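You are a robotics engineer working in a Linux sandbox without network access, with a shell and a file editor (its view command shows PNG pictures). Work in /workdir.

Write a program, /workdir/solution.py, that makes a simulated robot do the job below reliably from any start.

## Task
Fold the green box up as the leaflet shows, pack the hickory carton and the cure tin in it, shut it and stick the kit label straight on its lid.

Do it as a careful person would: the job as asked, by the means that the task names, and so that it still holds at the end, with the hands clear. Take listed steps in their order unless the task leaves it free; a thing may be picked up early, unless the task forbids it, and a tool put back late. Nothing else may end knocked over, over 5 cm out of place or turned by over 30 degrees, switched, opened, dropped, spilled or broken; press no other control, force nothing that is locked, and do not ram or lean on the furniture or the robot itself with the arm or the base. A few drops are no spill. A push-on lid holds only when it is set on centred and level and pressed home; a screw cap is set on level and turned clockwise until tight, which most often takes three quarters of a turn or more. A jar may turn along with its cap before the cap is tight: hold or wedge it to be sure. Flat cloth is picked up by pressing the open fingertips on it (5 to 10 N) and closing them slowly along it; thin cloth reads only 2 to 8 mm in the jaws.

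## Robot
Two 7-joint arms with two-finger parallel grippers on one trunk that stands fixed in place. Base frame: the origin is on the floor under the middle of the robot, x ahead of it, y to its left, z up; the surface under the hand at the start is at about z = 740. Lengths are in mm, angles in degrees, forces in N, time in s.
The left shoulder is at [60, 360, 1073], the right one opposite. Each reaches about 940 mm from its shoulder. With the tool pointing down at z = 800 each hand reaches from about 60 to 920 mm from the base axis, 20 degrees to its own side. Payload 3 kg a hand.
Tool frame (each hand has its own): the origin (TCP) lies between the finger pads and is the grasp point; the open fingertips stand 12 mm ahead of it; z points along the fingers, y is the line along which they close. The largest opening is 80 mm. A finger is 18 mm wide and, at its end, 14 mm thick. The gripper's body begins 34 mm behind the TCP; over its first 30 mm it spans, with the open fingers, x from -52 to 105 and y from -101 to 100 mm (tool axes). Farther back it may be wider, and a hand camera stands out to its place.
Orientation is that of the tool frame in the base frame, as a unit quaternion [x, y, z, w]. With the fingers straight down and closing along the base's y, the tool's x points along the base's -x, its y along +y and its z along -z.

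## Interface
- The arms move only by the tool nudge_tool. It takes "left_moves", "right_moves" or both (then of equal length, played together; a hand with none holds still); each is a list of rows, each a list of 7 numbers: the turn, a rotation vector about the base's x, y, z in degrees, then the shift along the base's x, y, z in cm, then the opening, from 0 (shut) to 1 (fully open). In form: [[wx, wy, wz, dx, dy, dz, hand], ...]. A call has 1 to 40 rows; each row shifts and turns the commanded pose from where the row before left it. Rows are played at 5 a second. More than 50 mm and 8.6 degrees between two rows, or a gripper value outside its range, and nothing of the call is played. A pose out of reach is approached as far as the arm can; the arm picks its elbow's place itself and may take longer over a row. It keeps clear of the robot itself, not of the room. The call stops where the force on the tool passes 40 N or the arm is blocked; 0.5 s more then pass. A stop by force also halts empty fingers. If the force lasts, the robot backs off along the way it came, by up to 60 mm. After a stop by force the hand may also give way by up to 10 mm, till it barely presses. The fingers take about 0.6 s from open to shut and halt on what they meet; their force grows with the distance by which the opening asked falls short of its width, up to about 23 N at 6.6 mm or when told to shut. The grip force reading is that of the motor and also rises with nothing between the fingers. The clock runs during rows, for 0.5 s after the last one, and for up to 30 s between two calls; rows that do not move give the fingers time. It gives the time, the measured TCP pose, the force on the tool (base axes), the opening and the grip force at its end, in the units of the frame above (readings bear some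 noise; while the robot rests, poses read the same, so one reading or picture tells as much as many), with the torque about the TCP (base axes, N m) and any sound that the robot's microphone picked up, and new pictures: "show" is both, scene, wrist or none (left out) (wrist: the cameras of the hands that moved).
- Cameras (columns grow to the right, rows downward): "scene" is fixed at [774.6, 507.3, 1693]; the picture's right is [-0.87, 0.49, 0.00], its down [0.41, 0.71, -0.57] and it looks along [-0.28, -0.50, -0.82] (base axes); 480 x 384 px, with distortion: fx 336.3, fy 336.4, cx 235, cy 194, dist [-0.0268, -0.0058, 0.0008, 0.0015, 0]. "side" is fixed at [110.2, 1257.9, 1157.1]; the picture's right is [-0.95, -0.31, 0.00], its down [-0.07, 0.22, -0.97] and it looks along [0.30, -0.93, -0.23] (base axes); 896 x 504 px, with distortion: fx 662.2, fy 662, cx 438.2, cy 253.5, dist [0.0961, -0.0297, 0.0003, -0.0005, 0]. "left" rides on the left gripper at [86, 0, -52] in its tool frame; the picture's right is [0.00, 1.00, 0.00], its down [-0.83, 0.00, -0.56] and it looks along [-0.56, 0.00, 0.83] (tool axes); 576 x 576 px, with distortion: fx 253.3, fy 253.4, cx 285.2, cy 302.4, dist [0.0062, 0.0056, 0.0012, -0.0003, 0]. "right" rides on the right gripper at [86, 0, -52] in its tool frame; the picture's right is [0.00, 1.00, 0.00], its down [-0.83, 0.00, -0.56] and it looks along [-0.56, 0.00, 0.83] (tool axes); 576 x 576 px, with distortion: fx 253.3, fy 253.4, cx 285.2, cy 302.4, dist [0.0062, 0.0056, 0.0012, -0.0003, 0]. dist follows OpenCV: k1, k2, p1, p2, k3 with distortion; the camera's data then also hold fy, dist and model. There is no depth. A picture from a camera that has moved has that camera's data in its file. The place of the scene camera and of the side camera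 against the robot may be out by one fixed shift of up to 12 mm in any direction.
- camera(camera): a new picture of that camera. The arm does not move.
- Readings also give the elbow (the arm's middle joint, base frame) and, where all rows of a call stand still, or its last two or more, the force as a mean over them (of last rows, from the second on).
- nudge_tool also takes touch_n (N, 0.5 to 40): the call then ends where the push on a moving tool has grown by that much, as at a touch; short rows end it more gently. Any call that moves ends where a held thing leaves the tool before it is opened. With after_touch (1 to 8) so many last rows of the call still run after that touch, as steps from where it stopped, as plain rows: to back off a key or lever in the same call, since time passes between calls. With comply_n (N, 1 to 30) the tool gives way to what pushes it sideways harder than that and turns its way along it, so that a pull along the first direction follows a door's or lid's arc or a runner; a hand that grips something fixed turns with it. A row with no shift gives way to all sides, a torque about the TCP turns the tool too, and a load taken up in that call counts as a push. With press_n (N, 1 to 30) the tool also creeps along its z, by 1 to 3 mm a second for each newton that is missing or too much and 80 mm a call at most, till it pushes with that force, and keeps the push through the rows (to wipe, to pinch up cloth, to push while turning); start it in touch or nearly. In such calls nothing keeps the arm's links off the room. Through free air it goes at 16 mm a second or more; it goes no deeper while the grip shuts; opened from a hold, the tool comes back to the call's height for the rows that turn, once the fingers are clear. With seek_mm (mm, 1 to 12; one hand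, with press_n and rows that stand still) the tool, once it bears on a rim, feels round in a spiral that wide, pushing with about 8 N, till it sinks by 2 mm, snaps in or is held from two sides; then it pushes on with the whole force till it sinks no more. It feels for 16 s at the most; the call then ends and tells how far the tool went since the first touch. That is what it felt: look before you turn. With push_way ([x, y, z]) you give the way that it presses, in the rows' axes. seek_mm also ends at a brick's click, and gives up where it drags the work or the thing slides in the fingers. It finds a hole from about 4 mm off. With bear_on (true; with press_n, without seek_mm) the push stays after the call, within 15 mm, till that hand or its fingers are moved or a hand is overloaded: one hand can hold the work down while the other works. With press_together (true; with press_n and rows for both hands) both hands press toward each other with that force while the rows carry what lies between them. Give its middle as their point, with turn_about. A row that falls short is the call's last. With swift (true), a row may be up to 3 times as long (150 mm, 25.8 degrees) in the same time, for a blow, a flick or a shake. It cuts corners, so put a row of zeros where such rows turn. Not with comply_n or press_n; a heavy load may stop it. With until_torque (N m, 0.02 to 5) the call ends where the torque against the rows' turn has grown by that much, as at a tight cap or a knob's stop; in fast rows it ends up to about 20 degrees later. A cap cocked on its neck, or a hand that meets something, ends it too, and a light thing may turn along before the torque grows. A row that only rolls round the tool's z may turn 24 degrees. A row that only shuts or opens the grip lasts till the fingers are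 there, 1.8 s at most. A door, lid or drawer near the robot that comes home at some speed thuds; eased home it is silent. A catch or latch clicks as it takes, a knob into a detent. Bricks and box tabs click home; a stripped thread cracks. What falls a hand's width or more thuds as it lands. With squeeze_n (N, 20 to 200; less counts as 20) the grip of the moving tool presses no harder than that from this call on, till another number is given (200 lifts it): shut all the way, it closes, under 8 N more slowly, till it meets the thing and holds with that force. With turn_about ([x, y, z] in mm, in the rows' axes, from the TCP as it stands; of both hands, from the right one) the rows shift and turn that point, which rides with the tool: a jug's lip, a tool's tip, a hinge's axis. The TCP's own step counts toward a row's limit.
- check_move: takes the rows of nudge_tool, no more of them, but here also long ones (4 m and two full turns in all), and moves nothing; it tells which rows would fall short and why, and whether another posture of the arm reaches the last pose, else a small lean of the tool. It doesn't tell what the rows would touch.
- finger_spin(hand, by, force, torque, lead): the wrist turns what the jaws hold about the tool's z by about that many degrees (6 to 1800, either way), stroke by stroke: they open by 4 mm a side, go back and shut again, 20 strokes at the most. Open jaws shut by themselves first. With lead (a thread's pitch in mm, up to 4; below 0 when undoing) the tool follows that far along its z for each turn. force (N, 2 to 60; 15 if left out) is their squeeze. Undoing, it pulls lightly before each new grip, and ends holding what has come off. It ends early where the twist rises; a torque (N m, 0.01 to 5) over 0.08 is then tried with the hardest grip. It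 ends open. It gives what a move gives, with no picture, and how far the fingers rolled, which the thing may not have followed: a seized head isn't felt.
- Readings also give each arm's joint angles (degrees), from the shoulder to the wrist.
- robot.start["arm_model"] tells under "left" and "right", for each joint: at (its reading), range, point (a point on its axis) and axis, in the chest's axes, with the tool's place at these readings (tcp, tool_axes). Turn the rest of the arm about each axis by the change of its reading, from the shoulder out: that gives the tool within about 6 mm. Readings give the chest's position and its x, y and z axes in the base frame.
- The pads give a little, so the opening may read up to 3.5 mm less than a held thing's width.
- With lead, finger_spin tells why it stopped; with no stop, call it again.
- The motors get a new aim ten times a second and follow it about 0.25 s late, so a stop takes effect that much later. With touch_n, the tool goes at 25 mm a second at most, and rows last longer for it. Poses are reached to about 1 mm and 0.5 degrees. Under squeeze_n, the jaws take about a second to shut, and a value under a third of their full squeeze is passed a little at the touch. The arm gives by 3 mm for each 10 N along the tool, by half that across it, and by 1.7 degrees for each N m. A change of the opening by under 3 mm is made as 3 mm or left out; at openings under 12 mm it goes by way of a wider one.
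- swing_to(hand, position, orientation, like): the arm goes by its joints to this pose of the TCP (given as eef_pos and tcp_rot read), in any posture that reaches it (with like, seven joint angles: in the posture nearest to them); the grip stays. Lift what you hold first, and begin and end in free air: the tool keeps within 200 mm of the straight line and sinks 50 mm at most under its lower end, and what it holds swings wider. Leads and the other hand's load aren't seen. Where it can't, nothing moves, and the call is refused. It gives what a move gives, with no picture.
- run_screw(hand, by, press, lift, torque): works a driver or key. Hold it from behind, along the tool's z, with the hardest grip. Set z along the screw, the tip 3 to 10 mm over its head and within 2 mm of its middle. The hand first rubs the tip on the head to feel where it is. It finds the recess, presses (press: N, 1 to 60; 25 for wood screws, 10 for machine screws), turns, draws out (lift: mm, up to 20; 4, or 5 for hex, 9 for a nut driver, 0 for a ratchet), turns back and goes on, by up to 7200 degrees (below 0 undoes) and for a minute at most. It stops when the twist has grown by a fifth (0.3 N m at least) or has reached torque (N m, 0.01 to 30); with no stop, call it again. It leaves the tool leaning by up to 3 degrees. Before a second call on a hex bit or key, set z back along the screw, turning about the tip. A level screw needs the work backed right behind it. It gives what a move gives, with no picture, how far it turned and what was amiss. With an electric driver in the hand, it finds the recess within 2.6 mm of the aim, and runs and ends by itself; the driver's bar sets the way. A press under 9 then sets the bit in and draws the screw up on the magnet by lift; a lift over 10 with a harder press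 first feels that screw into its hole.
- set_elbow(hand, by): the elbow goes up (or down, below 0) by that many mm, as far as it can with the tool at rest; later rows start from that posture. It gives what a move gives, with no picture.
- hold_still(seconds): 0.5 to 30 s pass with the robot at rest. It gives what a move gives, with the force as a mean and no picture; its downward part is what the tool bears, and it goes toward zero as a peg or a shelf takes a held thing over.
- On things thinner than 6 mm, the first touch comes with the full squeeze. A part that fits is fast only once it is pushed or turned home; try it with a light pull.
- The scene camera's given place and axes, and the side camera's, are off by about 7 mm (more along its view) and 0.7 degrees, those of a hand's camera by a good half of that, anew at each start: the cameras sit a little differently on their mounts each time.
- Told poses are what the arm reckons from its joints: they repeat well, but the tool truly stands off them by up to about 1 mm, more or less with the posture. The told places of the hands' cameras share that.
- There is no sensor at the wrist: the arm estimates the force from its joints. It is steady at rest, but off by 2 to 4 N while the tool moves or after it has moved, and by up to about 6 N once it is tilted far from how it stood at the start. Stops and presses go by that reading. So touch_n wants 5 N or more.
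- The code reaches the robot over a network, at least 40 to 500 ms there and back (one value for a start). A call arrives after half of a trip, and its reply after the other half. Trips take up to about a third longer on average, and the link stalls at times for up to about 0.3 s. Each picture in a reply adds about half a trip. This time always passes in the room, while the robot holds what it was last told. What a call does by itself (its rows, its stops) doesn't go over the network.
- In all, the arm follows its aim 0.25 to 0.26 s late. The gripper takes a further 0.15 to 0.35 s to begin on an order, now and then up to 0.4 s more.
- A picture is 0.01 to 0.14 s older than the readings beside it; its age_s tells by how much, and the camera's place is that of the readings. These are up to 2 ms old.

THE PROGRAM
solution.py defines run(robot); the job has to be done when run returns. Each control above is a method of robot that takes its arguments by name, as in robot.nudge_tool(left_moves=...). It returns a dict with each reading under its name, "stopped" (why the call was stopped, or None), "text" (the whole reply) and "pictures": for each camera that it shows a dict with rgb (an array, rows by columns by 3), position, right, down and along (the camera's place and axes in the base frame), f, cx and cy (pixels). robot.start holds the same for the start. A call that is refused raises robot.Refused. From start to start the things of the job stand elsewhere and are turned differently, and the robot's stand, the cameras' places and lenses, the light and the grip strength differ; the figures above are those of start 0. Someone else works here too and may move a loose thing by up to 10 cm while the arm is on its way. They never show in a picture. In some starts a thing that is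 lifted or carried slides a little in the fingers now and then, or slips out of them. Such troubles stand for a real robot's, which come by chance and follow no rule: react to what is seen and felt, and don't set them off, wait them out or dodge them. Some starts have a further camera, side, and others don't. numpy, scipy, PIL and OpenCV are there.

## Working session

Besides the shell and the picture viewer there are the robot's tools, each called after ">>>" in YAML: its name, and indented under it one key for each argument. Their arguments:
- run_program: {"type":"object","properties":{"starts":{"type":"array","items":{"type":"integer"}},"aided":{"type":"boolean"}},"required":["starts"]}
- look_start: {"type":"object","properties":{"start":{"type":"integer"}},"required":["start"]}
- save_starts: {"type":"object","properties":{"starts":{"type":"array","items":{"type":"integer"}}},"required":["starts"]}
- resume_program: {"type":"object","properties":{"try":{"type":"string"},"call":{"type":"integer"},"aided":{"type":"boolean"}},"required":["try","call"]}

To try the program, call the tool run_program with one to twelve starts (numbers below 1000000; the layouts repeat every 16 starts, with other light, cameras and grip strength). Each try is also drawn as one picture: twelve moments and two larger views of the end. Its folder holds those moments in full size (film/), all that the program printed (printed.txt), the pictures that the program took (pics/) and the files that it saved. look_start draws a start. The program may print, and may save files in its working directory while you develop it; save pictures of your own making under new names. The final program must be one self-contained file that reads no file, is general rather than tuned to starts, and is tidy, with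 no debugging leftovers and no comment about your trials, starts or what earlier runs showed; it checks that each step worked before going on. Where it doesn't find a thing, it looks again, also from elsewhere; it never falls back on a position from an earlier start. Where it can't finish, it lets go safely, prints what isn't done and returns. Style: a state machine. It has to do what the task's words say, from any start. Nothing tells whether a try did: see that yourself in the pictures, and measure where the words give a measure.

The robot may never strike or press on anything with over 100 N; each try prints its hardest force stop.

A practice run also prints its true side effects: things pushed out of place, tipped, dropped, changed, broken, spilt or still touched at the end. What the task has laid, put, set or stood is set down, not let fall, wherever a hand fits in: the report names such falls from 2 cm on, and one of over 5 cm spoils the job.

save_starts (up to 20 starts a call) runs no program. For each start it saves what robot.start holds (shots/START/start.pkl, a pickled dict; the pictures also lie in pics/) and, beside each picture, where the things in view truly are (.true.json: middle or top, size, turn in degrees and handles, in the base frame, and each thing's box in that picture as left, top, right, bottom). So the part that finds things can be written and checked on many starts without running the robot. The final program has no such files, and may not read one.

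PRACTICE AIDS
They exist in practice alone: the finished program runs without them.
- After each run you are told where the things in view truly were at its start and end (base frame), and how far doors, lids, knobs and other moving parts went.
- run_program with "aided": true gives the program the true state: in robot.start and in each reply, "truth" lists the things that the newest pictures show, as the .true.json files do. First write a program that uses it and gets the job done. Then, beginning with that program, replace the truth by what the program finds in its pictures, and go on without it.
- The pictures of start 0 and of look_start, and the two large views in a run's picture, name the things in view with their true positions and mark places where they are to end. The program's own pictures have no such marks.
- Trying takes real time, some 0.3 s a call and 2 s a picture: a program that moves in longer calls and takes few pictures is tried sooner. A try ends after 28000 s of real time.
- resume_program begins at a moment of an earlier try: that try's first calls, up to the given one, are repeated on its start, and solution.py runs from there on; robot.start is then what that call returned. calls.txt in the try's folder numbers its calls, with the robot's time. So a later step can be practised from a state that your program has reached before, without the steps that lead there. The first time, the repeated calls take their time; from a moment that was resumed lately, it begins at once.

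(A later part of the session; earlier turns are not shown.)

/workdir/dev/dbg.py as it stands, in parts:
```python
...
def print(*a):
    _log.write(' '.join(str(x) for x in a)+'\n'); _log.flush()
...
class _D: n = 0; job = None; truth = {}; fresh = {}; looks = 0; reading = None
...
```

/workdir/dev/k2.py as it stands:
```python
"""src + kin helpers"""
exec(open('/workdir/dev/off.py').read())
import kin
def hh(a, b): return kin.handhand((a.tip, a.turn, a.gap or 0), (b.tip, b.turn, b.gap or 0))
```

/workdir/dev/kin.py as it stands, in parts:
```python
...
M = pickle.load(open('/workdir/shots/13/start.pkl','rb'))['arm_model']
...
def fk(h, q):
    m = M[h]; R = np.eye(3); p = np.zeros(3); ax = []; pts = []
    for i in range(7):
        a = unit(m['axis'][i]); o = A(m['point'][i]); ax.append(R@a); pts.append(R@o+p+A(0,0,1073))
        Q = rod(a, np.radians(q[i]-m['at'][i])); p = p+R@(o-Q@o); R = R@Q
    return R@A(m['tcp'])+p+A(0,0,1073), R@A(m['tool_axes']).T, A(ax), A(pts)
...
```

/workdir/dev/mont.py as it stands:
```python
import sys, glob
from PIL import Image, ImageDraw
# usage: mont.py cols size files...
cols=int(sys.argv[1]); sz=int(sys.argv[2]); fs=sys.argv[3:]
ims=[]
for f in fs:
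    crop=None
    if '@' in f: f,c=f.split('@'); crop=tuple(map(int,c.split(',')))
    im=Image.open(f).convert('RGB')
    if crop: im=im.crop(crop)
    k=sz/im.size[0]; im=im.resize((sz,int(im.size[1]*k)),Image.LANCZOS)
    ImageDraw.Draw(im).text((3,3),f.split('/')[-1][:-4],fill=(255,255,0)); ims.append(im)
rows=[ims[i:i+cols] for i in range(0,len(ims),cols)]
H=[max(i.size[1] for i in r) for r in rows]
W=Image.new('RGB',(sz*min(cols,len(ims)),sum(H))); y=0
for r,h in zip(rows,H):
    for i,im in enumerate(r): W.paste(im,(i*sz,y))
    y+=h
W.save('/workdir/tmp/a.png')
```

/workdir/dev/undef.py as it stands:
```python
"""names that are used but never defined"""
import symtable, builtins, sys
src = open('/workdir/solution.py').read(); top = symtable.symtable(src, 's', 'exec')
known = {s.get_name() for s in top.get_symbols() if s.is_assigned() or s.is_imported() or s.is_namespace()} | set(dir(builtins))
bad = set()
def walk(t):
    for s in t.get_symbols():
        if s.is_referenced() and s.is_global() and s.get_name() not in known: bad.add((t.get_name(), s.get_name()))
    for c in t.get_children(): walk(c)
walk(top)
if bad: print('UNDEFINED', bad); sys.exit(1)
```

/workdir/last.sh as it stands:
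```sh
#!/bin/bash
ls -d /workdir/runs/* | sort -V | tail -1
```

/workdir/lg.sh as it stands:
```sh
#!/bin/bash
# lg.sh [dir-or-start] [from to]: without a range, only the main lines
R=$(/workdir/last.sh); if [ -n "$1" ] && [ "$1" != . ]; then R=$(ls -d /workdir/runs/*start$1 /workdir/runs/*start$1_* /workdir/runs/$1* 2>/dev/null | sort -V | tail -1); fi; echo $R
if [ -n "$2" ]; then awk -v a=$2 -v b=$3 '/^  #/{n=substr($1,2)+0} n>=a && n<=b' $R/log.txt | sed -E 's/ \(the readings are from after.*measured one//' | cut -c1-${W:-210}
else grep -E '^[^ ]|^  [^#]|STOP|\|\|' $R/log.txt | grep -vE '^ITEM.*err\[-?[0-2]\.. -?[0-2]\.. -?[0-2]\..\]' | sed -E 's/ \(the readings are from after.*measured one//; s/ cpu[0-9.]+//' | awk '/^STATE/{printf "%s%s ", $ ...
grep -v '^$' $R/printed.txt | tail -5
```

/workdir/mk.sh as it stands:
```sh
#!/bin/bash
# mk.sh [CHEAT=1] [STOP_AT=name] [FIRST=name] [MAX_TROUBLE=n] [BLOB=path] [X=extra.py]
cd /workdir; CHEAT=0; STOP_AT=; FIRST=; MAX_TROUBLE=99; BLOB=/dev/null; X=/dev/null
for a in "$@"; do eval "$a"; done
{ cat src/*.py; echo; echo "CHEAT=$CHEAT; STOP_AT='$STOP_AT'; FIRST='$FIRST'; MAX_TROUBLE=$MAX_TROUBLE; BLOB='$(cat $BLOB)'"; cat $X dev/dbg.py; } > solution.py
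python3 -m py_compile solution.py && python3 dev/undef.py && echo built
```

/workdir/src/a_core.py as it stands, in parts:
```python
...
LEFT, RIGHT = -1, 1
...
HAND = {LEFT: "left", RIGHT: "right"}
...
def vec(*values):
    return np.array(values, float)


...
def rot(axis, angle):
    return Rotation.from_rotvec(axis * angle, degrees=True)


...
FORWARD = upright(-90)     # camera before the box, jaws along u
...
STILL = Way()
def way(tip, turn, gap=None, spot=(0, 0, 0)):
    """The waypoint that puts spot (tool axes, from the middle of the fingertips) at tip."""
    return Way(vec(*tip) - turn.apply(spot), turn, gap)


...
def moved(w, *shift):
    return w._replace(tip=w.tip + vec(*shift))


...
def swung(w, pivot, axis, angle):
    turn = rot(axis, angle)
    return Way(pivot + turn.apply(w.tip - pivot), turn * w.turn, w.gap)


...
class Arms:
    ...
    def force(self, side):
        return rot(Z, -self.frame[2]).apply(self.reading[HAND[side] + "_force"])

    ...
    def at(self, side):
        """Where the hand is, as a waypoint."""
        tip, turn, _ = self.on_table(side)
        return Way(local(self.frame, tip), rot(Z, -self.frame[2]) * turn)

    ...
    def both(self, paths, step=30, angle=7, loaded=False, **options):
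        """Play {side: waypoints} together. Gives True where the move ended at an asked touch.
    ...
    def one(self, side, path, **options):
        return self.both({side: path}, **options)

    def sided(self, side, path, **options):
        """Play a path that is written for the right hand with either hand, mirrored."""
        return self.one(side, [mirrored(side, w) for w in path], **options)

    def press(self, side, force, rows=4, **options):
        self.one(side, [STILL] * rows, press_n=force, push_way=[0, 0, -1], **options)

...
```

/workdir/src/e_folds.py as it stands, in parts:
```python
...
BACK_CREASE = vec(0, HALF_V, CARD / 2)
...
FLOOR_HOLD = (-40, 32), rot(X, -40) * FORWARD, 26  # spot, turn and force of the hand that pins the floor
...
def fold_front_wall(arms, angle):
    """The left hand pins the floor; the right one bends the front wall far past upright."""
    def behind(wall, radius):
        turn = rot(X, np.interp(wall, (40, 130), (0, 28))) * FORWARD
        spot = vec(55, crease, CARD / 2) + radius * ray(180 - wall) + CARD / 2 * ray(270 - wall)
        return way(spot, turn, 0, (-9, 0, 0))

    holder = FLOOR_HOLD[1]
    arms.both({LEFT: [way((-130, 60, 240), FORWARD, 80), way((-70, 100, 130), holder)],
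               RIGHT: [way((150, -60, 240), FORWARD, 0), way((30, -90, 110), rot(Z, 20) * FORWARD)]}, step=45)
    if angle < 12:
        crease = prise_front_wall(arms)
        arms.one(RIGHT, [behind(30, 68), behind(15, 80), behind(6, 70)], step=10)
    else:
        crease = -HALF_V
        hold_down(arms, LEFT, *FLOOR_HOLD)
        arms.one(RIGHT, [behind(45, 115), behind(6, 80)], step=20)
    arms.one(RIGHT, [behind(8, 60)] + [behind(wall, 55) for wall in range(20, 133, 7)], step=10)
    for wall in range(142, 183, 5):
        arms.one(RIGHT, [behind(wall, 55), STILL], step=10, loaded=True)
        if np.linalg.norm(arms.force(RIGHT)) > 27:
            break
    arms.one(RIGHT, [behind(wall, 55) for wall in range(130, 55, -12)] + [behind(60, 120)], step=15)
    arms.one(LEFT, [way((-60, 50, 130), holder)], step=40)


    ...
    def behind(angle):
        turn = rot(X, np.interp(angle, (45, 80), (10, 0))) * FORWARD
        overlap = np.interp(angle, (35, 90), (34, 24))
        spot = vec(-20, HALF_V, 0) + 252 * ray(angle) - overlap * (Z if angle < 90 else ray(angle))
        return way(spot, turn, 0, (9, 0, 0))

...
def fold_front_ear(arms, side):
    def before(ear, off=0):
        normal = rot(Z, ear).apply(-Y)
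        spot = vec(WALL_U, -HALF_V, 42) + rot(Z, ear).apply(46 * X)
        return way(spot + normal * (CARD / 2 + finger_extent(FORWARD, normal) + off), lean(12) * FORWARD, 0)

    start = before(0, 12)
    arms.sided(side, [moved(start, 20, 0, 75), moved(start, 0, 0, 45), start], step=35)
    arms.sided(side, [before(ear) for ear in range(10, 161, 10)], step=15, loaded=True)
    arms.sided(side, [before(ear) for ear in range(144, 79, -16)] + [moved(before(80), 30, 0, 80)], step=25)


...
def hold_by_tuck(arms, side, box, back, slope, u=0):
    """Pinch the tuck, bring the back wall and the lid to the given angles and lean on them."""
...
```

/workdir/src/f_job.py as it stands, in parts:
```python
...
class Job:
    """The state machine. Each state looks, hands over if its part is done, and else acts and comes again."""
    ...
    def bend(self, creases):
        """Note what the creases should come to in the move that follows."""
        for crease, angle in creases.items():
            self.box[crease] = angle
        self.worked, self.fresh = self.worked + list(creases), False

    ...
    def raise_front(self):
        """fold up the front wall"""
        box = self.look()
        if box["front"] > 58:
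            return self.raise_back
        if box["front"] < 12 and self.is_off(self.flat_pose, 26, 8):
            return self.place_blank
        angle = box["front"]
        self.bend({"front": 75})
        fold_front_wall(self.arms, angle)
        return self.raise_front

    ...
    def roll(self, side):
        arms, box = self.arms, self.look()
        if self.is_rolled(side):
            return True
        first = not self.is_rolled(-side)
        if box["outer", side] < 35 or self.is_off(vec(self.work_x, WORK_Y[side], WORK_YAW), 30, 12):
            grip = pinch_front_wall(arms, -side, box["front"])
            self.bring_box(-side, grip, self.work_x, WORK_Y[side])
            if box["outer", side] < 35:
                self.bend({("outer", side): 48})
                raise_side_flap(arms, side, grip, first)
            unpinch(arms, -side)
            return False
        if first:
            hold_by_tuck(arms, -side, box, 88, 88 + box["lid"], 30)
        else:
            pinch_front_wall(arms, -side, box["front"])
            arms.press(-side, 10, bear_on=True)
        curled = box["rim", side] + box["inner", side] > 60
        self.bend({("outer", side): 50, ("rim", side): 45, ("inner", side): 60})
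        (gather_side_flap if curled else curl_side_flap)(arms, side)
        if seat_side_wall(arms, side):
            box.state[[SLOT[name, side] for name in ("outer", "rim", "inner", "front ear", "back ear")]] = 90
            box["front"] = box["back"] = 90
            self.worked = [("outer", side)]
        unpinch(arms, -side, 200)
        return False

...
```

```bash
cd /workdir; python3 - <<'EOF'
p='src/e_folds.py'; s=open(p).read()
s=s.replace("""    for wall in range(142, 183, 5):
        arms.one(RIGHT, [behind(wall, 55), STILL], step=10, loaded=True)
        if np.linalg.norm(arms.force(RIGHT)) > 27:
            break
""","""    for wall in (145, 151, 156, 160, 163, 166, 169, 172, 175):
        arms.one(RIGHT, [behind(wall, 55), STILL], step=10, loaded=True)
        if np.linalg.norm(arms.force(RIGHT)) > 19:
            break
""")
s=s.replace("""    start = before(0, 12)
    arms.sided(side, [moved(start, 20, 0, 75), moved(start, 0, 0, 45), start], step=35)
    arms.sided(side, [before(ear) for ear in range(10, 161, 10)], step=15, loaded=True)""","""    start = before(-40, 8)
    arms.sided(side, [moved(start, 20, 0, 75), moved(start, 0, 0, 45), start], step=35)
    arms.sided(side, [before(ear) for ear in range(-30, 161, 10)], step=15, loaded=True)""")
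open(p,'w').write(s)
p='src/f_job.py'; s=open(p).read()
s=s.replace("""self.bend({"front": 75})""","""self.bend({"front": 86, ("front ear", LEFT): -24, ("front ear", RIGHT): -24})""")
s=s.replace("""            hold_by_tuck(arms, -side, box, 88, 88 + box["lid"], 30)
""","""            hold_by_tuck(arms, -side, box, 88, 88 + box["lid"], 30)
            arms.press(-side, 7, path=[swung(arms.at(-side), BACK_CREASE, X, -8)], step=5, bear_on=True)
""")
open(p,'w').write(s)
p='src/a_core.py'; s=open(p).read()
s=s.replace("""    def press(self, side, force, rows=4, **options):
        self.one(side, [STILL] * rows, press_n""","""    def press(self, side, force, rows=4, path=(), **options):
        self.one(side, [*path] + [STILL] * rows, press_n""")
open(p,'w').write(s)
EOF
cat > dev/x1.py <<'EOF'
def seat_side_wall(arms, side):
    raise _End
EOF
./mk.sh CHEAT=1 MAX_TROUBLE=0 X=dev/x1.py BLOB=runs/083_start13/state034.bin; grep -n "def follow_box" -A45 src/c_vision.py
```

```text
built
288:def follow_box(box, views, worked=()):
289-    """Bring the box up to date from the views; the creases in worked may stand at any angle.
290-
291-    Returns the share of its outline that the pictures confirm.
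292-    """
293-    mismatch = mismatch_with(views, lambda view: view.green)
294-    spread = np.r_[10, 10, 5, np.full(len(SLOT), 5.0)]
295-
296-    def cost():
297-        return mismatch(box.hulls())
298-
299-    def scan(crease, step):
300-        costs = {}
301-        for angle in np.arange(0, 111, step):
302-            box[crease] = angle
303-            costs[angle] = cost() - 5e-4 * edge_support(box, views, crease) * (step < 5)
304-        box[crease] = min(costs, key=costs.get)
305-
306-    def settle():
307-        descend(cost, box.state, (16, 16, 6), 3)
308-        for crease in worked:
309-            scan(crease, 6)
310-        descend(cost, box.state, np.r_[4, 4, 2, [4.0 * (crease in LARGE_CREASES) for crease in SLOT]], 2)
311-        fit_edges(box, views, spread, (6, 4))
312-        for crease in worked:
313-            if crease not in LARGE_CREASES:
314-                scan(crease, 3)
315-        return fit_edges(box, views, spread, (4, 3, 3))
316-
317-    expected = box.state.copy()
318-    agreement = settle()
319-    if agreement < 0.6:
320-        near = box.state.copy()
321-        box.state[:] = expected
322-        costs = {}
323-        for offset in block(range(-120, 121, 40), range(-120, 121, 40), range(-45, 46, 15)):
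324-            box.state[:3] = expected[:3] + offset
325-            costs[tuple(box.pose)] = cost()
326-        box.state[:3] = min(costs, key=costs.get)
327-        wider = settle()
328-        if wider > agreement:
329-            return wider
330-        box.state[:] = near
331-    return agreement
332-
333-
```

```bash
cd /workdir; python3 - <<'EOF'
p='src/c_vision.py'; s=open(p).read()
s=s.replace("for angle in np.arange(0, 111, step):","for angle in np.arange(-36 * (crease[0] == \"front ear\"), 111, step):")
open(p,'w').write(s)
EOF
./mk.sh CHEAT=1 MAX_TROUBLE=0 X=dev/x1.py BLOB=runs/083_start13/state034.bin
```

```text
built
```

>>> resume_program:
  try: "083_start13"
  call: 34
  aided: true

```text
start 13: the program ran to its end; ended at 138 s after 23 calls; force stops 1, the hardest at 40 N; side effects: ck box is still touched; picture: runs/087_start13/film.png
truly, at the start (base frame, mm): green box middle [557.0, 101.0, 741.0], turned -84.0 degrees; hickory carton middle [721.0, 413.0, 750.0], turned -80.0 degrees; green box inside top [561.0, 101.0, 743.0], turned -84.0 degrees; cure tin middle [501.0, 439.0, 750.0], turned 119.0 degrees; kit label middle [673.0, -256.0, 815.0], turned -63.0 degrees; green box right wall top middle [577.0, -75.0, 741.0], turned to 0.0 degrees (shut 90.0, open 0.0); green box right inner wall middle [581.0, -110.0, 741.0], turned to 0.0 degrees (shut 90.0, open 0.0); green box right outer wall middle [573.0, -40.0, 741.0], turned to 0.0 degrees (shut 90.0, open 0.0); green box right front ear middle [475.0, -44.0, 741.0], turned to -0.0 degrees (shut 90.0, open 0.0); green box right back ear middle [669.0, -23.0, 741.0], turned to 0.0 degrees (shut 90.0, open 0.0); label feeder middle [697.0, -245.0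, 777.0], turned -63.0 degrees; green box front wall middle [459.0, 90.0, 741.0], turned to 0.0 degrees (shut 90.0, open 0.0); green box back wall middle [656.0, 111.0, 741.0], turned to -0.0 degrees (shut 90.0, open 0.0); green box left inner wall middle [534.0, 311.0, 741.0], turned to 0.0 degrees (shut 90.0, open 0.0); green box right lid wing middle [767.0, 2.0, 741.0], turned to 0.0 degrees (shut 90.0, open 0.0); green box left wall top middle [538.0, 276.0, 741.0], turned to 0.0 degrees (shut 90.0, open 0.0)
truly, at the end (base frame, mm): green box middle [557.0, 119.0, 741.0], turned -89.0 degrees; hickory carton middle [724.0, 416.0, 750.0], turned 0.0 degrees; green box inside top [561.0, 119.0, 743.0], turned -89.0 degrees; cure tin middle [500.0, 524.0, 750.0], turned 179.0 degrees; kit label middle [673.0, -256.0, 815.0], turned -63.0 degrees; green box back wall middle [656.0, 122.0, 742.0], turned to 0.0 degrees (shut 90.0, open 0.0); green box front wall middle [458.0, 117.0, 742.0], turned to 0.3 degrees (shut 90.0, open 0.0); green box right outer wall middle [561.0, -22.0, 742.0], turned to 0.0 degrees (shut 90.0, open 0.0); green box right front ear middle [463.0, -18.0, 742.0], turned to 0.1 degrees (shut 90.0, open 0.0); green box left outer wall middle [553.0, 260.0, 742.0], turned to 0.0 degrees (shut 90.0, open 0.0); green box left back ear middle [651.0, 257.0, 742.0], turned to 0.0 degrees (shut 90.0, open 0.0); green box right wall top middle [562.0, -58.0, 742.0], turned to 0.0 degrees (shut 90.0, open 0.0); green box left wall top middle [552.0, 296.0, 742.0], turned to -0.0 degrees (shut 90.0, open 0.0); green box right back ear middle [658.0, -13.0, 742.0], turned to 0.0 degrees (shut 90.0, open 0.0); green box right inner wall middle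 [563.0, -93.0, 742.0], turned to 0.0 degrees (shut 90.0, open 0.0); green box lid middle [753.0, 124.0, 742.0], turned to -0.0 degrees (shut 90.0, open 0.0)
truly, parts that move: green box right wall top turns from 90 (shut) to 0 (open) degrees: 0 at the start, 0 to 0 on the way, 0 at the end; green box right inner wall turns from 90 (shut) to 0 (open) degrees: 0 at the start, 0 to 0 on the way, 0 at the end; green box right outer wall turns from 90 (shut) to 0 (open) degrees: 0 at the start, 0 to 0 on the way, 0 at the end; green box right front ear turns from 90 (shut) to 0 (open) degrees: -0 at the start, -0 to 0.1 on the way, 0.1 at the end; green box right back ear turns from 90 (shut) to 0 (open) degrees: 0 at the start, 0 to 0 on the way, 0 at the end; green box front wall turns from 90 (shut) to 0 (open) degrees: 0 at the start, 0 to 0.3 on the way, 0.3 at the end; green box back wall turns from 90 (shut) to 0 (open) degrees: -0 at the start, -0 to -0 on the way, 0 at the end; green box left inner wall turns from 90 (shut) to 0 (open) degrees: 0 at the start, 0 to 0 on the way, 0 at the end
```

```bash
cd /workdir; W=210 ./lg.sh . 35 999 | sed -E 's/ t=[0-9]+//'; W=150 ./lg.sh 2 38 48 | sed -E 's/ t=[0-9]+//'
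```

```text
/workdir/runs/087_start13
  #35 snap:1392 | l[-250.6 19.7 359.7] F[1 -1 1] g80.0 | r[249.5 19.6 360.0] F[-2 -1 -0] g80.0 ##  box[1 0] y1
LOOK #35 q=0.96 [552 119 -89] cpu0.4 err[-0.4 -0.6 0.4]
  #36 fold_front_wall:1057 | l[-69.7 100.6 130.0] F[1 -1 0] g80.0 | r[30.1 -89.2 109.9] F[-0 0 -2] g0.0 ##  box[-1 0] y-0
  #37 prise_front_wall:1029 | r[12.1 -74.6 8.4] F[-1 0 -1] g0.0 ##  box[-1 0] y-0
  #38 prise_front_wall:1030 | r[11.6 -75.2 3.7] F[-0 1 -1] g0.0 ##  box[-1 0] y-0
  #39 prise_front_wall:1031 | r[11.4 -75.0 3.4] F[2 -1 6] g0.0 ##  box[-1 1] y-0
  #40 prise_front_wall:1033 | r[3.0 -153.2 5.5] F[-2 1 -1] g0.0 ##  box[-1 1] y-0
  #41 hold_down:983 | l[-40.2 31.7 14.1] F[0 0 1] g80.0 ##  box[-1 1] y-0
  #42 hold_down:984 | l[-40.3 32.4 9.0] F[1 -0 1] g80.0 TOUCH ##  box[-1 1] y-0
  #43 hold_down:986 | l[-40.2 32.4 8.5] F[-3 -9 25] g79.8 ##  box[-1 1] y-0
  #44 prise_front_wall:1035 | r[2.2 -151.1 0.5] F[-1 -1 1] g0.0 ##  box[-1 1] y-0
  #45 prise_front_wall:1038 | r[1.7 -140.8 0.9] F[0 -3 2] g0.0 ##  box[0 3] y-0
  #46 prise_front_wall:1038 | r[1.9 -138.7 0.8] F[2 -10 4] g0.0 ##  box[-0 4] y-0
  #47 prise_front_wall:1044 | r[2.7 -116.5 43.3] F[-2 1 -0] g0.0 ##  box[1 5] y-0
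  #48 fold_front_wall:1061 | r[55.1 -139.2 7.7] F[-2 -1 0] g0.0 ##  box[1 5] y-0
  #49 fold_front_wall:1066 | r[54.4 -32.4 39.2] F[0 1 -0] g0.0 ##  box[1 5] y-0
  #50 fold_front_wall:1068 | r[55.3 -24.2 29.7] F[-1 2 1] g0.0 ##  box[1 5] y-0
  #51 fold_front_wall:1068 | r[54.1 -21.2 24.9] F[-1 1 2] g0.0 ##  box[1 5] y-0
  #52 fold_front_wall:1068 | r[54.2 -19.3 21.1] F[-1 1 1] g0.0 ##  box[1 5] y-0
  #53 fold_front_wall:1068 | r[54.5 -17.4 17.0] F[-1 1 2] g0.0 ##  box[1 5] y-0
  #54 fold_front_wall:1068 | r[54.6 -16.3 14.5] F[-2 2 0] g0.0 ##  box[1 5] y-0
  #55 fold_front_wall:1068 | r[54.8 -15.3 11.5] F[-1 1 1] g0.0 ##  box[1 5] y-0
  #56 fold_front_wall:1068 | r[54.5 -15.4 8.2] F[-1 2 3] g0.0 ##  box[1 5] y-0
  #57 fold_front_wall:1068 | r[54.7 -14.8 7.6] F[-1 2 2] g0.6 STOP: stopped in row 2 (right hand): the force on the tool passed its limit at 40 N ##  box[1 5] y-0
TROUBLE raise_front stopped in row 2 (right hand): the force on the tool passed its limit at 40 N
END
FINISHED #57
/workdir/runs/083_start2
  #38 prise_front_wall:1031 | r[11.9 -74.3 3.4] F[2 -1 6] g0.0 ##  box[2 -2] y0
  #39 prise_front_wall:1033 | r[1.9 -152.4 5.9] F[1 1 -1] g0.0 ##  box[2 -2] y0
  #40 hold_down:983 | l[-40.9 31.7 14.3] F[-1 3 1] g80.0 ##  box[2 -2] y0
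  #41 hold_down:984 | l[-40.1 32.0 6.6] F[0 1 2] g80.0 TOUCH ##  box[2 -2] y0
  #42 hold_down:986 | l[-40.0 32.0 6.0] F[-2 -7 25] g80.0 ##  box[2 -2] y0
  #43 prise_front_wall:1035 | r[1.9 -151.0 0.4] F[0 1 0] g0.0 ##  box[2 -2] y0
  #44 prise_front_wall:1038 | r[1.9 -139.6 0.7] F[0 -0 -0] g0.0 ##  box[2 -2] y0
  #45 prise_front_wall:1038 | r[1.9 -137.0 0.9] F[0 -7 2] g0.0 ##  box[2 -1] y0
  #46 prise_front_wall:1044 | r[2.0 -119.0 44.3] F[2 -8 2] g0.0 ## F=42 box[3 0] y1
  #47 fold_front_wall:1061 | r[54.6 -136.0 7.3] F[1 -5 1] g0.0 ## F=14 box[3 1] y1
  #48 fold_front_wall:1066 | r[55.4 -132.5 7.2] F[-0 0 0] g0.0 STOP: stopped in row 3 (left hand): the force on the tool passed its limit at 40 
TROUBLE raise_front stopped in row 3 (left hand): the force on the tool passed its limit at 40 N
raise_front: stopped in row 3 (left hand): the force on the tool passed its limit at 40 N
```

```bash
cd /workdir; cat > dev/x1.py <<'EOF'
def _exp(self, state=None):
    arms = self.arms; arms.frame = vec(552, 119, -89); arms.asked_gap = {LEFT: 80, RIGHT: 0}
    for k in range(8):
        arms.one(RIGHT, [moved(arms.at(RIGHT), 0, 0.02*k, 0.8), STILL])
        print('   F', _D.fresh['green box front wall']['now'])
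Job.run = _exp
EOF
./mk.sh CHEAT=1 X=dev/x1.py BLOB=runs/083_start13/state034.bin; grep -E "^ *4[5-7]" runs/087_start13/calls.txt | cut -c1-900
```

```text
built
45 113.0 s nudge_tool
46 114.5 s nudge_tool
47 118.4 s nudge_tool
```

>>> resume_program:
  try: "087_start13"
  call: 46
  aided: true

```text
start 13: the program ran to its end; ended at 125 s after 8 calls; force stops 0; side effects: ck box is still touched; ck box front is still touched; picture: runs/088_start13/film.png
truly, at the start (base frame, mm): green box middle [557.0, 101.0, 741.0], turned -84.0 degrees; hickory carton middle [721.0, 413.0, 750.0], turned -80.0 degrees; green box inside top [561.0, 101.0, 743.0], turned -84.0 degrees; cure tin middle [501.0, 439.0, 750.0], turned 119.0 degrees; kit label middle [673.0, -256.0, 815.0], turned -63.0 degrees; green box right wall top middle [577.0, -75.0, 741.0], turned to 0.0 degrees (shut 90.0, open 0.0); green box right inner wall middle [581.0, -110.0, 741.0], turned to 0.0 degrees (shut 90.0, open 0.0); green box right outer wall middle [573.0, -40.0, 741.0], turned to 0.0 degrees (shut 90.0, open 0.0); green box right front ear middle [475.0, -44.0, 741.0], turned to -0.0 degrees (shut 90.0, open 0.0); green box right back ear middle [669.0, -23.0, 741.0], turned to 0.0 degrees (shut 90.0, open 0.0); label feeder middle [697.0, -245.0, 777.0], turned -63.0 degrees; green box front wall middle [459.0, 90.0, 741.0], turned to 0.0 degrees (shut 90.0, open 0.0); green box back wall middle [656.0, 111.0, 741.0], turned to -0.0 degrees (shut 90.0, open 0.0); green box left inner wall middle [534.0, 311.0, 741.0], turned to 0.0 degrees (shut 90.0, open 0.0); green box right lid wing middle [767.0, 2.0, 741.0], turned to 0.0 degrees (shut 90.0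, open 0.0); green box left wall top middle [538.0, 276.0, 741.0], turned to 0.0 degrees (shut 90.0, open 0.0)
truly, at the end (base frame, mm): green box middle [557.0, 119.0, 741.0], turned -89.0 degrees; hickory carton middle [724.0, 416.0, 750.0], turned 0.0 degrees; green box inside top [561.0, 120.0, 743.0], turned -89.0 degrees; cure tin middle [500.0, 524.0, 750.0], turned 179.0 degrees; kit label middle [673.0, -256.0, 815.0], turned -63.0 degrees; green box front wall middle [458.0, 117.0, 744.0], turned to 3.6 degrees (shut 90.0, open 0.0); green box back wall middle [656.0, 122.0, 741.0], turned to 0.0 degrees (shut 90.0, open 0.0); green box left outer wall middle [553.0, 260.0, 742.0], turned to 0.0 degrees (shut 90.0, open 0.0); green box left back ear middle [651.0, 257.0, 742.0], turned to 0.0 degrees (shut 90.0, open 0.0); green box right front ear middle [463.0, -18.0, 744.0], turned to 0.1 degrees (shut 90.0, open 0.0); green box left wall top middle [553.0, 296.0, 742.0], turned to 0.0 degrees (shut 90.0, open 0.0); green box left front ear middle [456.0, 252.0, 743.0], turned to 0.0 degrees (shut 90.0, open 0.0); green box lid middle [753.0, 124.0, 742.0], turned to -0.0 degrees (shut 90.0, open 0.0); green box left inner wall middle [552.0, 332.0, 742.0], turned to 0.0 degrees (shut 90.0, open 0.0); green box left lid wing middle [752.0, 246.0, 742.0], turned to 0.0 degrees (shut 90.0, open 0.0); green box right back ear middle [658.0, -13.0, 742.0], turned to 0.0 degrees (shut 90.0, open 0.0)
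truly, parts that move: green box right wall top turns from 90 (shut) to 0 (open) degrees: 0 at the start, 0 to 0 on the way, 0 at the end; green box right inner wall turns from 90 (shut) to 0 (open) degrees: 0 at the start, 0 to 0 on the way, 0 at the end; green box right outer wall turns from 90 (shut) to 0 (open) degrees: 0 at the start, 0 to 0 on the way, 0 at the end; green box right front ear turns from 90 (shut) to 0 (open) degrees: -0 at the start, -0 to 0.1 on the way, 0.1 at the end; green box right back ear turns from 90 (shut) to 0 (open) degrees: 0 at the start, 0 to 0 on the way, 0 at the end; green box front wall turns from 90 (shut) to 0 (open) degrees: 0 at the start, 0 to 3.6 on the way, 3.6 at the end; green box back wall turns from 90 (shut) to 0 (open) degrees: -0 at the start, -0 to -0 on the way, 0 at the end; green box left inner wall turns from 90 (shut) to 0 (open) degrees: 0 at the start, 0 to 0 on the way, 0 at the end
```

```bash
cd /workdir; W=210 ./lg.sh . 35 999 | sed -E 's/ t=[0-9]+//'
```

```text
/workdir/runs/088_start13
  #35  | r[2.5 -139.0 0.8] F[1 -9 2] g0.0 ##  box[-1 4] y0
   F -0.0
  #36  | r[2.6 -138.9 0.9] F[1 -8 0] g0.0 ##  box[-1 4] y0
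   F 0.0
  #37  | r[2.6 -138.9 1.7] F[-0 -9 -0] g0.0 ##  box[-1 5] y0
   F 0.8
  #38  | r[2.6 -138.8 1.7] F[-0 -9 -1] g0.0 ##  box[-1 5] y0
   F 0.8
  #39  | r[2.7 -138.6 2.8] F[-1 -9 -0] g0.0 ## F=2 box[-1 5] y0
   F 1.8
  #40  | r[2.8 -138.5 3.6] F[-1 -9 -2] g0.0 ## F=2 box[0 5] y0
   F 2.5
  #41  | r[2.8 -138.4 4.3] F[-1 -8 -2] g0.0 ## F=3 box[0 5] y0
   F 3.1
  #42  | r[3.0 -138.2 4.5] F[-1 -8 -1] g0.0 ## F=4 box[0 5] y0
   F 3.6
FINISHED #42
```

```bash
cd /workdir; ls runs/083_start2/film | tr '\n' ' '; grep -E "^  #(3[4-9]|4[0-9]|6[4-9]|7[0-9]|8[0-9]|9[0-9]) " runs/083_start2/log.txt | grep -E "swing|\|\||STOP|hold_down" | cut -c1-330
```

```text
00_0s.png 01_18s.png 02_38s.png 03_54s.png 04_74s.png 05_95s.png 06_108s.png 07_130s.png 08_164s.png 09_197s.png 10_235s.png 11_268s.png   #34 swing_to (array([-32, -30, 20, 142, 23, 73, -110]), array([-28, -31, 15, 142, 28, 76, -114]))
  #40 hold_down:983 t=110 | l[-40.9 31.7 14.3] F[-1 3 1] g80.0 ##  box[2 -2] y0
  #41 hold_down:984 t=112 | l[-40.1 32.0 6.6] F[0 1 2] g80.0 TOUCH ##  box[2 -2] y0
  #42 hold_down:986 t=114 | l[-40.0 32.0 6.0] F[-2 -7 25] g80.0 ##  box[2 -2] y0
  #48 fold_front_wall:1066 t=126 | r[55.4 -132.5 7.2] F[-0 0 0] g0.0 STOP: stopped in row 3 (left hand): the force on the tool passed its limit at 40 N (the readings are from after the stop); the commanded pose is now the measured one ## F=17 box[3 6] y2
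  #49 let_go:1383 t=130 | r[269.0 65.6 110.3] F[-0 0 1] g24.0 J[-114 -49 136 116 45 78 -10][14 15 47 142 -22 30 81] || right hand out of reach, approached as far as the arm can: row 9 (row 9: the arm would meet the other arm; short by 5.0 mm and 0.0 degrees) ## F=17 box[410 116] y-89
  #64 swing_to (array([30, -40, 0, 142, -15, 55, -48]), array([48, -27, -22, 142, 10, 54, -67]))
  #68 hold_down:983 t=189 | l[-59.9 196.9 14.3] F[0 -0 -0] g80.0 ## F=90 box[3 -1] y0
  #69 hold_down:984 t=191 | l[-60.4 196.7 7.1] F[0 0 2] g80.0 TOUCH ## F=90 box[3 -1] y0
  #70 hold_down:986 t=193 | l[-60.3 197.2 6.6] F[-1 -8 21] g79.8 ## F=90 box[4 0] y0
  #77 swing_to (array([26, -26, 0, 141, 14, 56, -70]), array([29, -25, -4, 141, 19, 57, -74]))
  #84 hold_down:983 t=226 | l[-60.2 197.0 14.2] F[-0 -0 -0] g80.0 ## F=87 B=6 lid=-2 box[6 -0] y0 tilt3
  #85 hold_down:984 t=228 | l[-61.0 197.4 7.3] F[1 1 1] g80.0 TOUCH ## F=87 B=4 box[6 -0] y0 tilt3
  #86 hold_down:986 t=230 | l[-61.0 198.2 6.6] F[-2 -5 20] g79.5 ## F=86 B=3 box[6 1] y0 tilt3
  #87 crease_back_wall:1083 t=235 | r[61.1 57.1 164.8] F[7 -11 0] g2.8 || the left forearm leant on something, up to 9 N ## F=50 B=70 lid=5 box[8 54] y1 tilt75
  #88 crease_back_wall:1084 t=237 | r[59.8 -24.8 131.2] F[3 1 -1] g2.8 || the left forearm leant on something, up to 7 N ## F=59 B=33 lid=7 box[6 19] y0 tilt41
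  #96 hold_down:983 t=260 | l[-60.5 197.0 14.6] F[-1 1 -0] g80.0 ## F=86 B=8 lid=-2 box[7 -1] y-0 tilt4
  #97 hold_down:984 t=262 | l[-59.8 197.8 6.9] F[-2 -0 0] g80.0 TOUCH ## F=86 B=4 box[7 -1] y-0 tilt4
  #98 hold_down:986 t=264 | l[-59.8 198.0 6.4] F[-2 -7 23] g80.0 ## F=85 B=4 box[7 -1] y-0 tilt4
  #99 crease_back_wall:1083 t=268 | r[60.5 43.4 165.0] F[0 -1 -1] g2.8 STOP: stopped in row 18 (left hand): the arm was blocked; the commanded pose is now the measured one J[-12 41 27 121 -7 20 -76][12 27 29 109 14 63 -55] || the left forearm leant on something, up to 10 N ## F=51 B=57 lid=10 box[8 52] y2 tilt67
```

View /workdir/runs/083_start2/film.png

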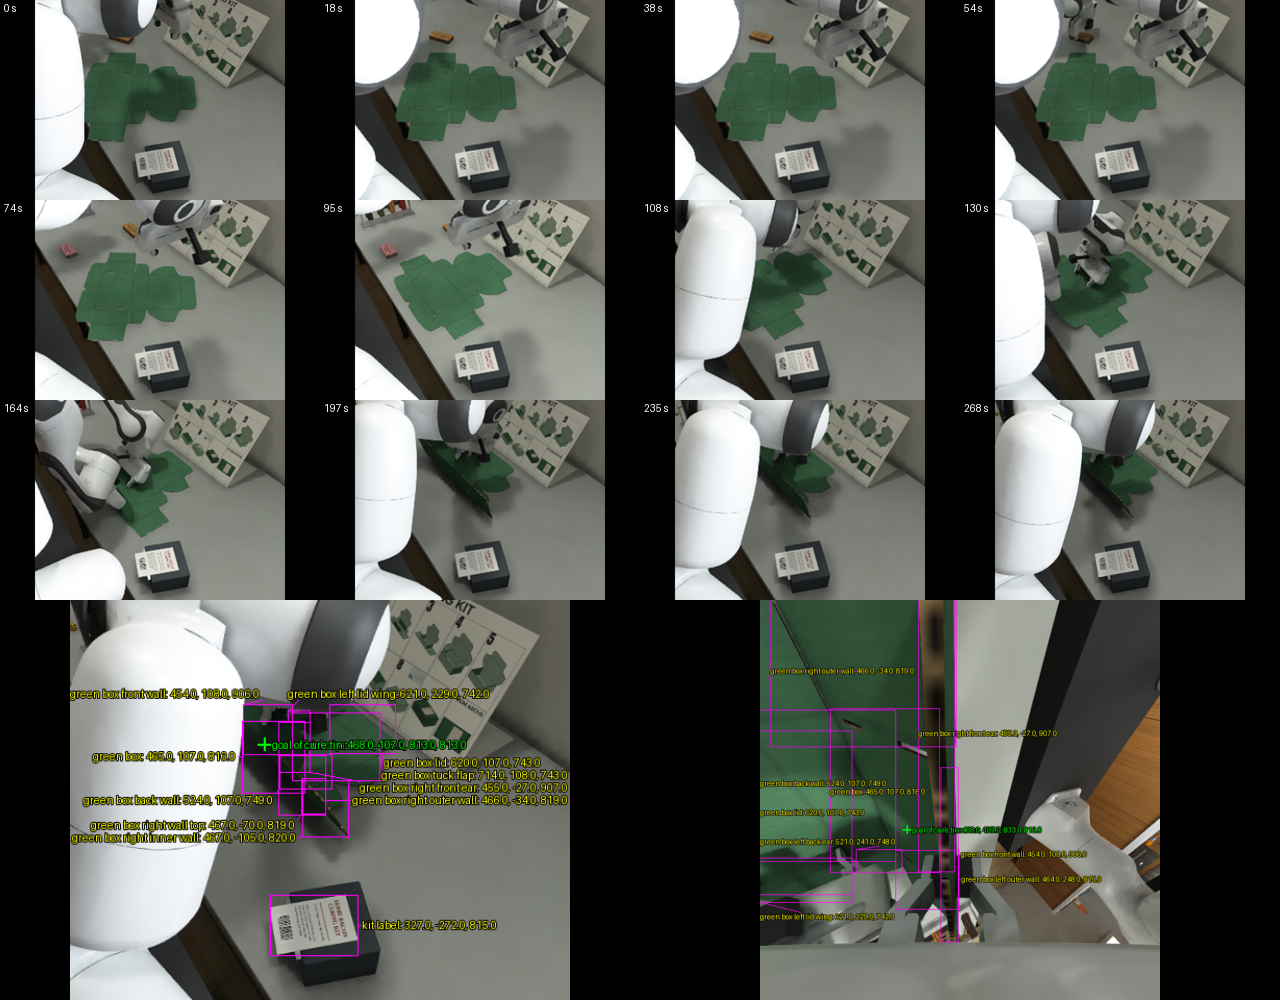

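```bash
cd /workdir; sed -n 1,60p dev/kin.py; grep -n "Q\b\|def " dev/k2.py | head
```

```text
"""offline arm + hand + box model"""
import numpy as np, pickle
from scipy.spatial.transform import Rotation as Rot
np.set_printoptions(precision=1, suppress=True, linewidth=200)
A = lambda *a: np.array(a if len(a) > 1 else a[0], float)
unit = lambda v: A(v)/np.linalg.norm(v)
def frame(z, x):
    z = unit(z); x = A(x); x = unit(x - z*(x@z)); return Rot.from_matrix(np.c_[x, np.cross(z, x), z])
def rot(axis, deg): return Rot.from_rotvec(unit(axis)*deg, degrees=True)
X, Y, Z = np.eye(3)
sind = lambda a: np.sin(np.radians(a)); cosd = lambda a: np.cos(np.radians(a))
M = pickle.load(open('/workdir/shots/13/start.pkl','rb'))['arm_model']
def rod(a, t):
    K = np.array([[0,-a[2],a[1]],[a[2],0,-a[0]],[-a[1],a[0],0]]); return np.eye(3)+np.sin(t)*K+(1-np.cos(t))*K@K
def fk(h, q):
    m = M[h]; R = np.eye(3); p = np.zeros(3); ax = []; pts = []
    for i in range(7):
        a = unit(m['axis'][i]); o = A(m['point'][i]); ax.append(R@a); pts.append(R@o+p+A(0,0,1073))
        Q = rod(a, np.radians(q[i]-m['at'][i])); p = p+R@(o-Q@o); R = R@Q
    return R@A(m['tcp'])+p+A(0,0,1073), R@A(m['tool_axes']).T, A(ax), A(pts)
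def ik(h, p, R, q0=None, n=60):
    m = M[h]; lim = A(m['range']); q = A(m['at'] if q0 is None else q0); mid = lim.mean(1); half = (lim[:,1]-lim[:,0])/2
    for k in range(n):
        t, Q, ax, pts = fk(h, q)
        e = np.r_[(p-t)/300, Rot.from_matrix(R.as_matrix()@Q.T).as_rotvec()]
        J = np.vstack([np.cross(ax, t-pts).T/300, ax.T])
        Ji = J.T@np.linalg.inv(J@J.T+1e-3*np.eye(6))
        g = -((q-mid)/half)**7*0.5; g[2] -= q[2]/400
        dq = Ji@e+(np.eye(7)-np.linalg.pinv(J)@J)@g*(k < n-10)
        dq *= min(1, 0.3/np.abs(dq).max()) if np.abs(dq).max() else 1
        q = np.clip(q+np.degrees(dq), lim[:,0], lim[:,1])
    t, Q, ax, pts = fk(h, q)
    err = np.linalg.norm(p-t)+5*np.degrees(Rot.from_matrix(R.as_matrix()@Q.T).magnitude())
    mar = np.minimum(q-lim[:,0], lim[:,1]-q); mar[3] = min(q[3]-27, 174-q[3])
    return q, err, mar, pts
def cuboid(x, y, z, s=6):
    g = [np.linspace(a, b, max(2, int((b-a)/s)+1)) for a, b in (x, y, z)]
    P = np.stack(np.meshgrid(*g, indexing='ij'), -1); m = np.zeros(P.shape[:3], bool)
    m[[0,-1]] = 1; m[:,[0,-1]] = 1; m[:,:,[0,-1]] = 1
    return P[m]
def cyl(r, z0, z1):
    return A([[r*np.cos(a), r*np.sin(a), z] for a in np.linspace(0, 2*np.pi, 40) for z in np.arange(z0, z1, 8)])
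def hand(gap):
    """point clouds, tool axes from the fingertips' middle"""
    return {'f+': cuboid((-9,9),(gap/2,gap/2+14),(-46,0),4), 'f-': cuboid((-9,9),(-gap/2-14,-gap/2),(-46,0),4),
      'body': cuboid((-31,31),(-101,100),(-112,-46)), 'block': cuboid((-52,-31),(-17,17),(-112,-54)),
      'cam': np.r_[cuboid((80,106),(-14,14),(-80,-50)), cuboid((31,86),(-6,6),(-100,-75))], 'wrist': cyl(50,-290,-112)}
PAN = {'floor': (None, None, None, [(-108,-66.6),(108,-66.6),(108,66.6),(-108,66.6)]),
 'F': ('floor', (0,-66.6), -X, [(-105,-66.6),(105,-66.6),(105,-131.6),(-105,-131.6)]),
 'B': ('floor', (0,66.6), X, [(-105,66.6),(105,66.6),(105,131.6),(-105,131.6)]),
 'lid': ('B', (0,131.6), X, [(-97,131.6),(97,131.6),(97,261),(-97,261)]),
 'tuck': ('lid', (0,261), X, [(-95,261),(95,261),(95,300),(80,320),(-80,320),(-95,300)])}
for s, n in ((-1,'L'),(1,'R')):
    m = lambda P: [(s*u, v) for u, v in P]
    PAN[n+'O'] = ('floor', (s*108.2,0), -s*Y, m([(108.2,-68),(173.3,-68),(173.3,68),(108.2,68)]))
    PAN[n+'T'] = (n+'O', (s*173.3,0), -s*Y, m([(173.3,-66),(180.1,-66),(180.1,66),(173.3,66)]))
    PAN[n+'I'] = (n+'T', (s*180.1,0), -s*Y, m([(180.1,-64),(243,-61),(243,61),(180.1,64)]))
    PAN[n+'Fe'] = ('F', (s*105,0), -s*Y, m([(105,-70),(168,-70),(168,-118),(156,-128),(105,-130)]))
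    PAN[n+'Be'] = ('B', (s*105,0), -s*Y, m([(105,70),(168,70),(168,118),(156,128),(105,130)]))
    PAN[n+'w'] = ('lid', (s*97,0), -s*Y, m([(97,133),(120,141),(143,164),(154,190),(154,235),(97,255)]))
4:def hh(a, b): return kin.handhand((a.tip, a.turn, a.gap or 0), (b.tip, b.turn, b.gap or 0))
```

```bash
cd /workdir; cat > /tmp/f.py <<'EOF'
import sys; sys.path.insert(0,'dev')
from kin import *
print(M['left']['range'])
for h,q in (('left',[-114,-49,136,116,45,78,-10]),('right',[14,15,47,142,-22,30,81]),('left',[-12,41,27,121,-7,20,-76]),('right',[12,27,29,109,14,63,-55])):
    t,R,ax,pts=fk(h,np.array(q,float)); print(h,t,'z',R[:,2].round(2)); print(pts[1:].round(0).tolist())
EOF
python3 /tmp/f.py; python3 dev/mont.py 2 640 runs/083_start2/film/07_130s.png runs/083_start2/film/08_164s.png
```

```text
[[-164.0, 164.0], [-99.0, 99.0], [-164.0, 164.0], [6.0, 174.0], [-164.0, 164.0], [-33.0, 179.0], [-209.0, 119.0]]
left [445.3 156.8 752.6] z [-0.6  0.  -0.8]
[[60.0, 360.0, 1073.0], [157.0, 142.0, 1280.0], [225.0, 130.0, 1235.0], [511.0, 138.0, 967.0], [511.0, 138.0, 967.0], [509.0, 155.0, 829.0]]
right [268.5  62.8 859.6] z [-0. -0. -1.]
[[60.0, -360.0, 1073.0], [139.0, -340.0, 1378.0], [178.0, -269.0, 1364.0], [254.0, -22.0, 1067.0], [254.0, -22.0, 1067.0], [269.0, 63.0, 960.0]]
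left [604.3 171.4 754.8] z [-0.  -0.3 -1. ]
[[60.0, 360.0, 1073.0], [263.0, 403.0, 1311.0], [325.0, 378.0, 1263.0], [523.0, 248.0, 950.0], [523.0, 248.0, 950.0], [606.0, 197.0, 851.0]]
right [464.6  49.6 918.1] z [-0.5  0.2 -0.9]
[[60.0, -360.0, 1073.0], [200.0, -330.0, 1355.0], [255.0, -278.0, 1322.0], [492.0, -34.0, 1125.0], [492.0, -34.0, 1125.0], [511.0, 33.0, 1005.0]]
```

View /workdir/tmp/a.png

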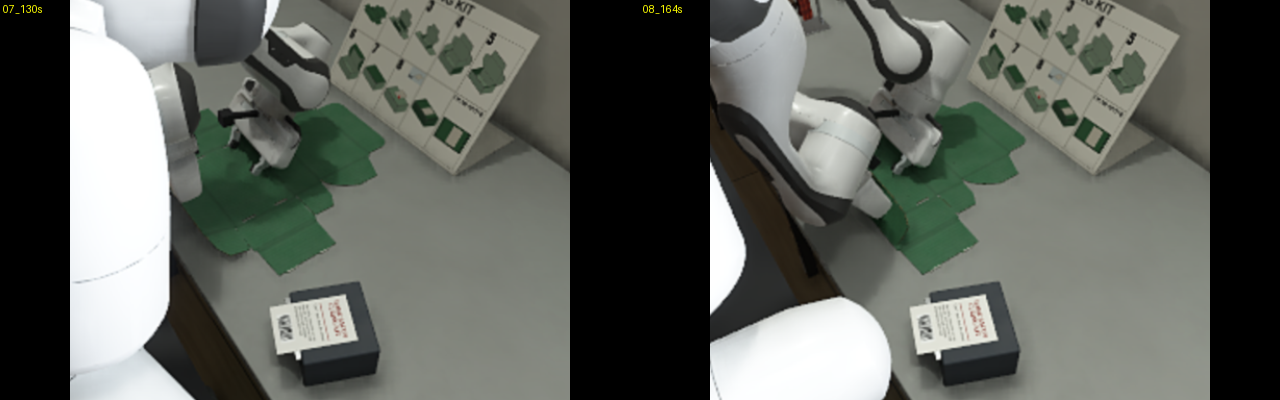

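```bash
cd /workdir; cat > dev/x1.py <<'EOF'
def _exp(self, state=None):
    arms = self.arms; arms.frame = vec(404, 119, -91); arms.asked_gap = {LEFT: 80, RIGHT: 80}
    def show(t):
        r = arms.reading; print('  ', t, [(np.array(r[h+'_elbow']), np.array(r[h+'_joint angles'])) for h in ('left', 'right')])
    def el(side, by):
        arms.reading = arms.robot.set_elbow(hand=HAND[side], by=by); show('elbow %d %d: %s' % (side, by, [l for l in arms.reading['text'].split('\n') if not l.startswith(('left_', 'right_', 'chest'))]))
    show('start')
    holder = FLOOR_HOLD[1]
    arms.both({LEFT: [way((-130, 60, 240), FORWARD, 80)], RIGHT: [way((150, -60, 240), FORWARD, 0)]}, step=45); show('via')
    arms.both({LEFT: [way((-70, 100, 130), holder)], RIGHT: [way((30, -90, 110), rot(Z, 20) * FORWARD)]}, step=45); show('hover')
    el(LEFT, 400); el(RIGHT, 400); el(LEFT, -30); el(RIGHT, -30)
    arms.one(LEFT, [way((-40, 32, 14), holder)]); show('down')
Job.run = _exp
EOF
./mk.sh CHEAT=1 X=dev/x1.py BLOB=runs/083_start2/state034.bin
```

```text
built
```

>>> resume_program:
  try: "083_start2"
  call: 34
  aided: false

```text
start 2: the program ran to its end; ended at 112 s after 7 calls; force stops 0; side effects: none; picture: runs/089_start2/film.png
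truly, at the start (base frame, mm): green box middle [398.0, 124.0, 741.0], turned -126.0 degrees; hickory carton middle [592.0, 424.0, 750.0], turned 120.0 degrees; green box inside top [401.0, 121.0, 743.0], turned -126.0 degrees; cure tin middle [334.0, 430.0, 750.0], turned -97.0 degrees; kit label middle [327.0, -272.0, 815.0], turned -113.0 degrees; green box lid middle [556.0, 7.0, 741.0], turned to -0.0 degrees (shut 90.0, open 0.0); green box left lid wing middle [629.0, 104.0, 741.0], turned to 0.0 degrees (shut 90.0, open 0.0); green box back wall middle [478.0, 65.0, 741.0], turned to -0.0 degrees (shut 90.0, open 0.0); green box tuck flap middle [631.0, -48.0, 741.0], turned to -0.0 degrees (shut 90.0, open 0.0); green box left back ear middle [556.0, 174.0, 741.0], turned to 0.0 degrees (shut 90.0, open 0.0); green box right lid wing middle [485.0, -91.0, 741.0], turned to 0.0 degrees (shut 90.0, open 0.0); green box left inner wall middle [523.0, 295.0, 741.0], turned to 0.0 degrees (shut 90.0, open 0.0); green box left wall top middle [503.0, 266.0, 741.0], turned to 0.0 degrees (shut 90.0, open 0.0); green box left front ear middle [399.0, 290.0, 741.0], turned to -0.0 degrees (shut 90.0, open 0.0); green box right back ear middle [396.0, -43.0, 741.0], turned to 0.0 degrees (shut 90.0, open 0.0); green box left outer wall middle [481.0, 237.0, 741.0], turned to 0.0 degrees (shut 90.0, open 0.0)
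truly, at the end (base frame, mm): green box middle [402.0, 117.0, 742.0], turned -91.0 degrees; hickory carton middle [668.0, 446.0, 750.0], turned 89.0 degrees; green box inside top [406.0, 117.0, 743.0], turned -91.0 degrees; cure tin middle [336.0, 468.0, 750.0], turned 90.0 degrees; kit label middle [327.0, -272.0, 815.0], turned -113.0 degrees; green box back wall middle [501.0, 116.0, 741.0], turned to -0.0 degrees (shut 90.0, open 0.0); green box left back ear middle [501.0, 251.0, 742.0], turned to 0.0 degrees (shut 90.0, open 0.0); green box left outer wall middle [404.0, 258.0, 742.0], turned to 0.0 degrees (shut 90.0, open 0.0); green box front wall middle [303.0, 118.0, 741.0], turned to 0.0 degrees (shut 90.0, open 0.0); green box left wall top middle [404.0, 294.0, 742.0], turned to 0.0 degrees (shut 90.0, open 0.0); green box lid middle [598.0, 114.0, 741.0], turned to 0.0 degrees (shut 90.0, open 0.0); green box right front ear middle [302.0, -17.0, 742.0], turned to 0.0 degrees (shut 90.0, open 0.0); green box left front ear middle [306.0, 253.0, 742.0], turned to 0.0 degrees (shut 90.0, open 0.0); green box left lid wing middle [601.0, 236.0, 742.0], turned to 0.0 degrees (shut 90.0, open 0.0); green box left inner wall middle [405.0, 329.0, 742.0], turned to 0.0 degrees (shut 90.0, open 0.0); green box right back ear middle [498.0, -19.0, 742.0], turned to 0.0 degrees (shut 90.0, open 0.0)
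truly, parts that move: green box lid turns from 90 (shut) to 0 (open) degrees: -0 at the start, -0 to -0 on the way, 0 at the end; green box left lid wing turns from 90 (shut) to 0 (open) degrees: 0 at the start, 0 to 0 on the way, 0 at the end; green box back wall turns from 90 (shut) to 0 (open) degrees: -0 at the start, -0 to -0 on the way, -0 at the end; green box tuck flap turns from 90 (shut) to 0 (open) degrees: -0 at the start, -0 to -0 on the way, -0 at the end; green box left back ear turns from 90 (shut) to 0 (open) degrees: 0 at the start, 0 to 0 on the way, 0 at the end; green box right lid wing turns from 90 (shut) to 0 (open) degrees: 0 at the start, 0 to 0 on the way, 0 at the end; green box left inner wall turns from 90 (shut) to 0 (open) degrees: 0 at the start, 0 to 0 on the way, 0 at the end; green box left wall top turns from 90 (shut) to 0 (open) degrees: 0 at the start, 0 to 0 on the way, 0 at the end
```

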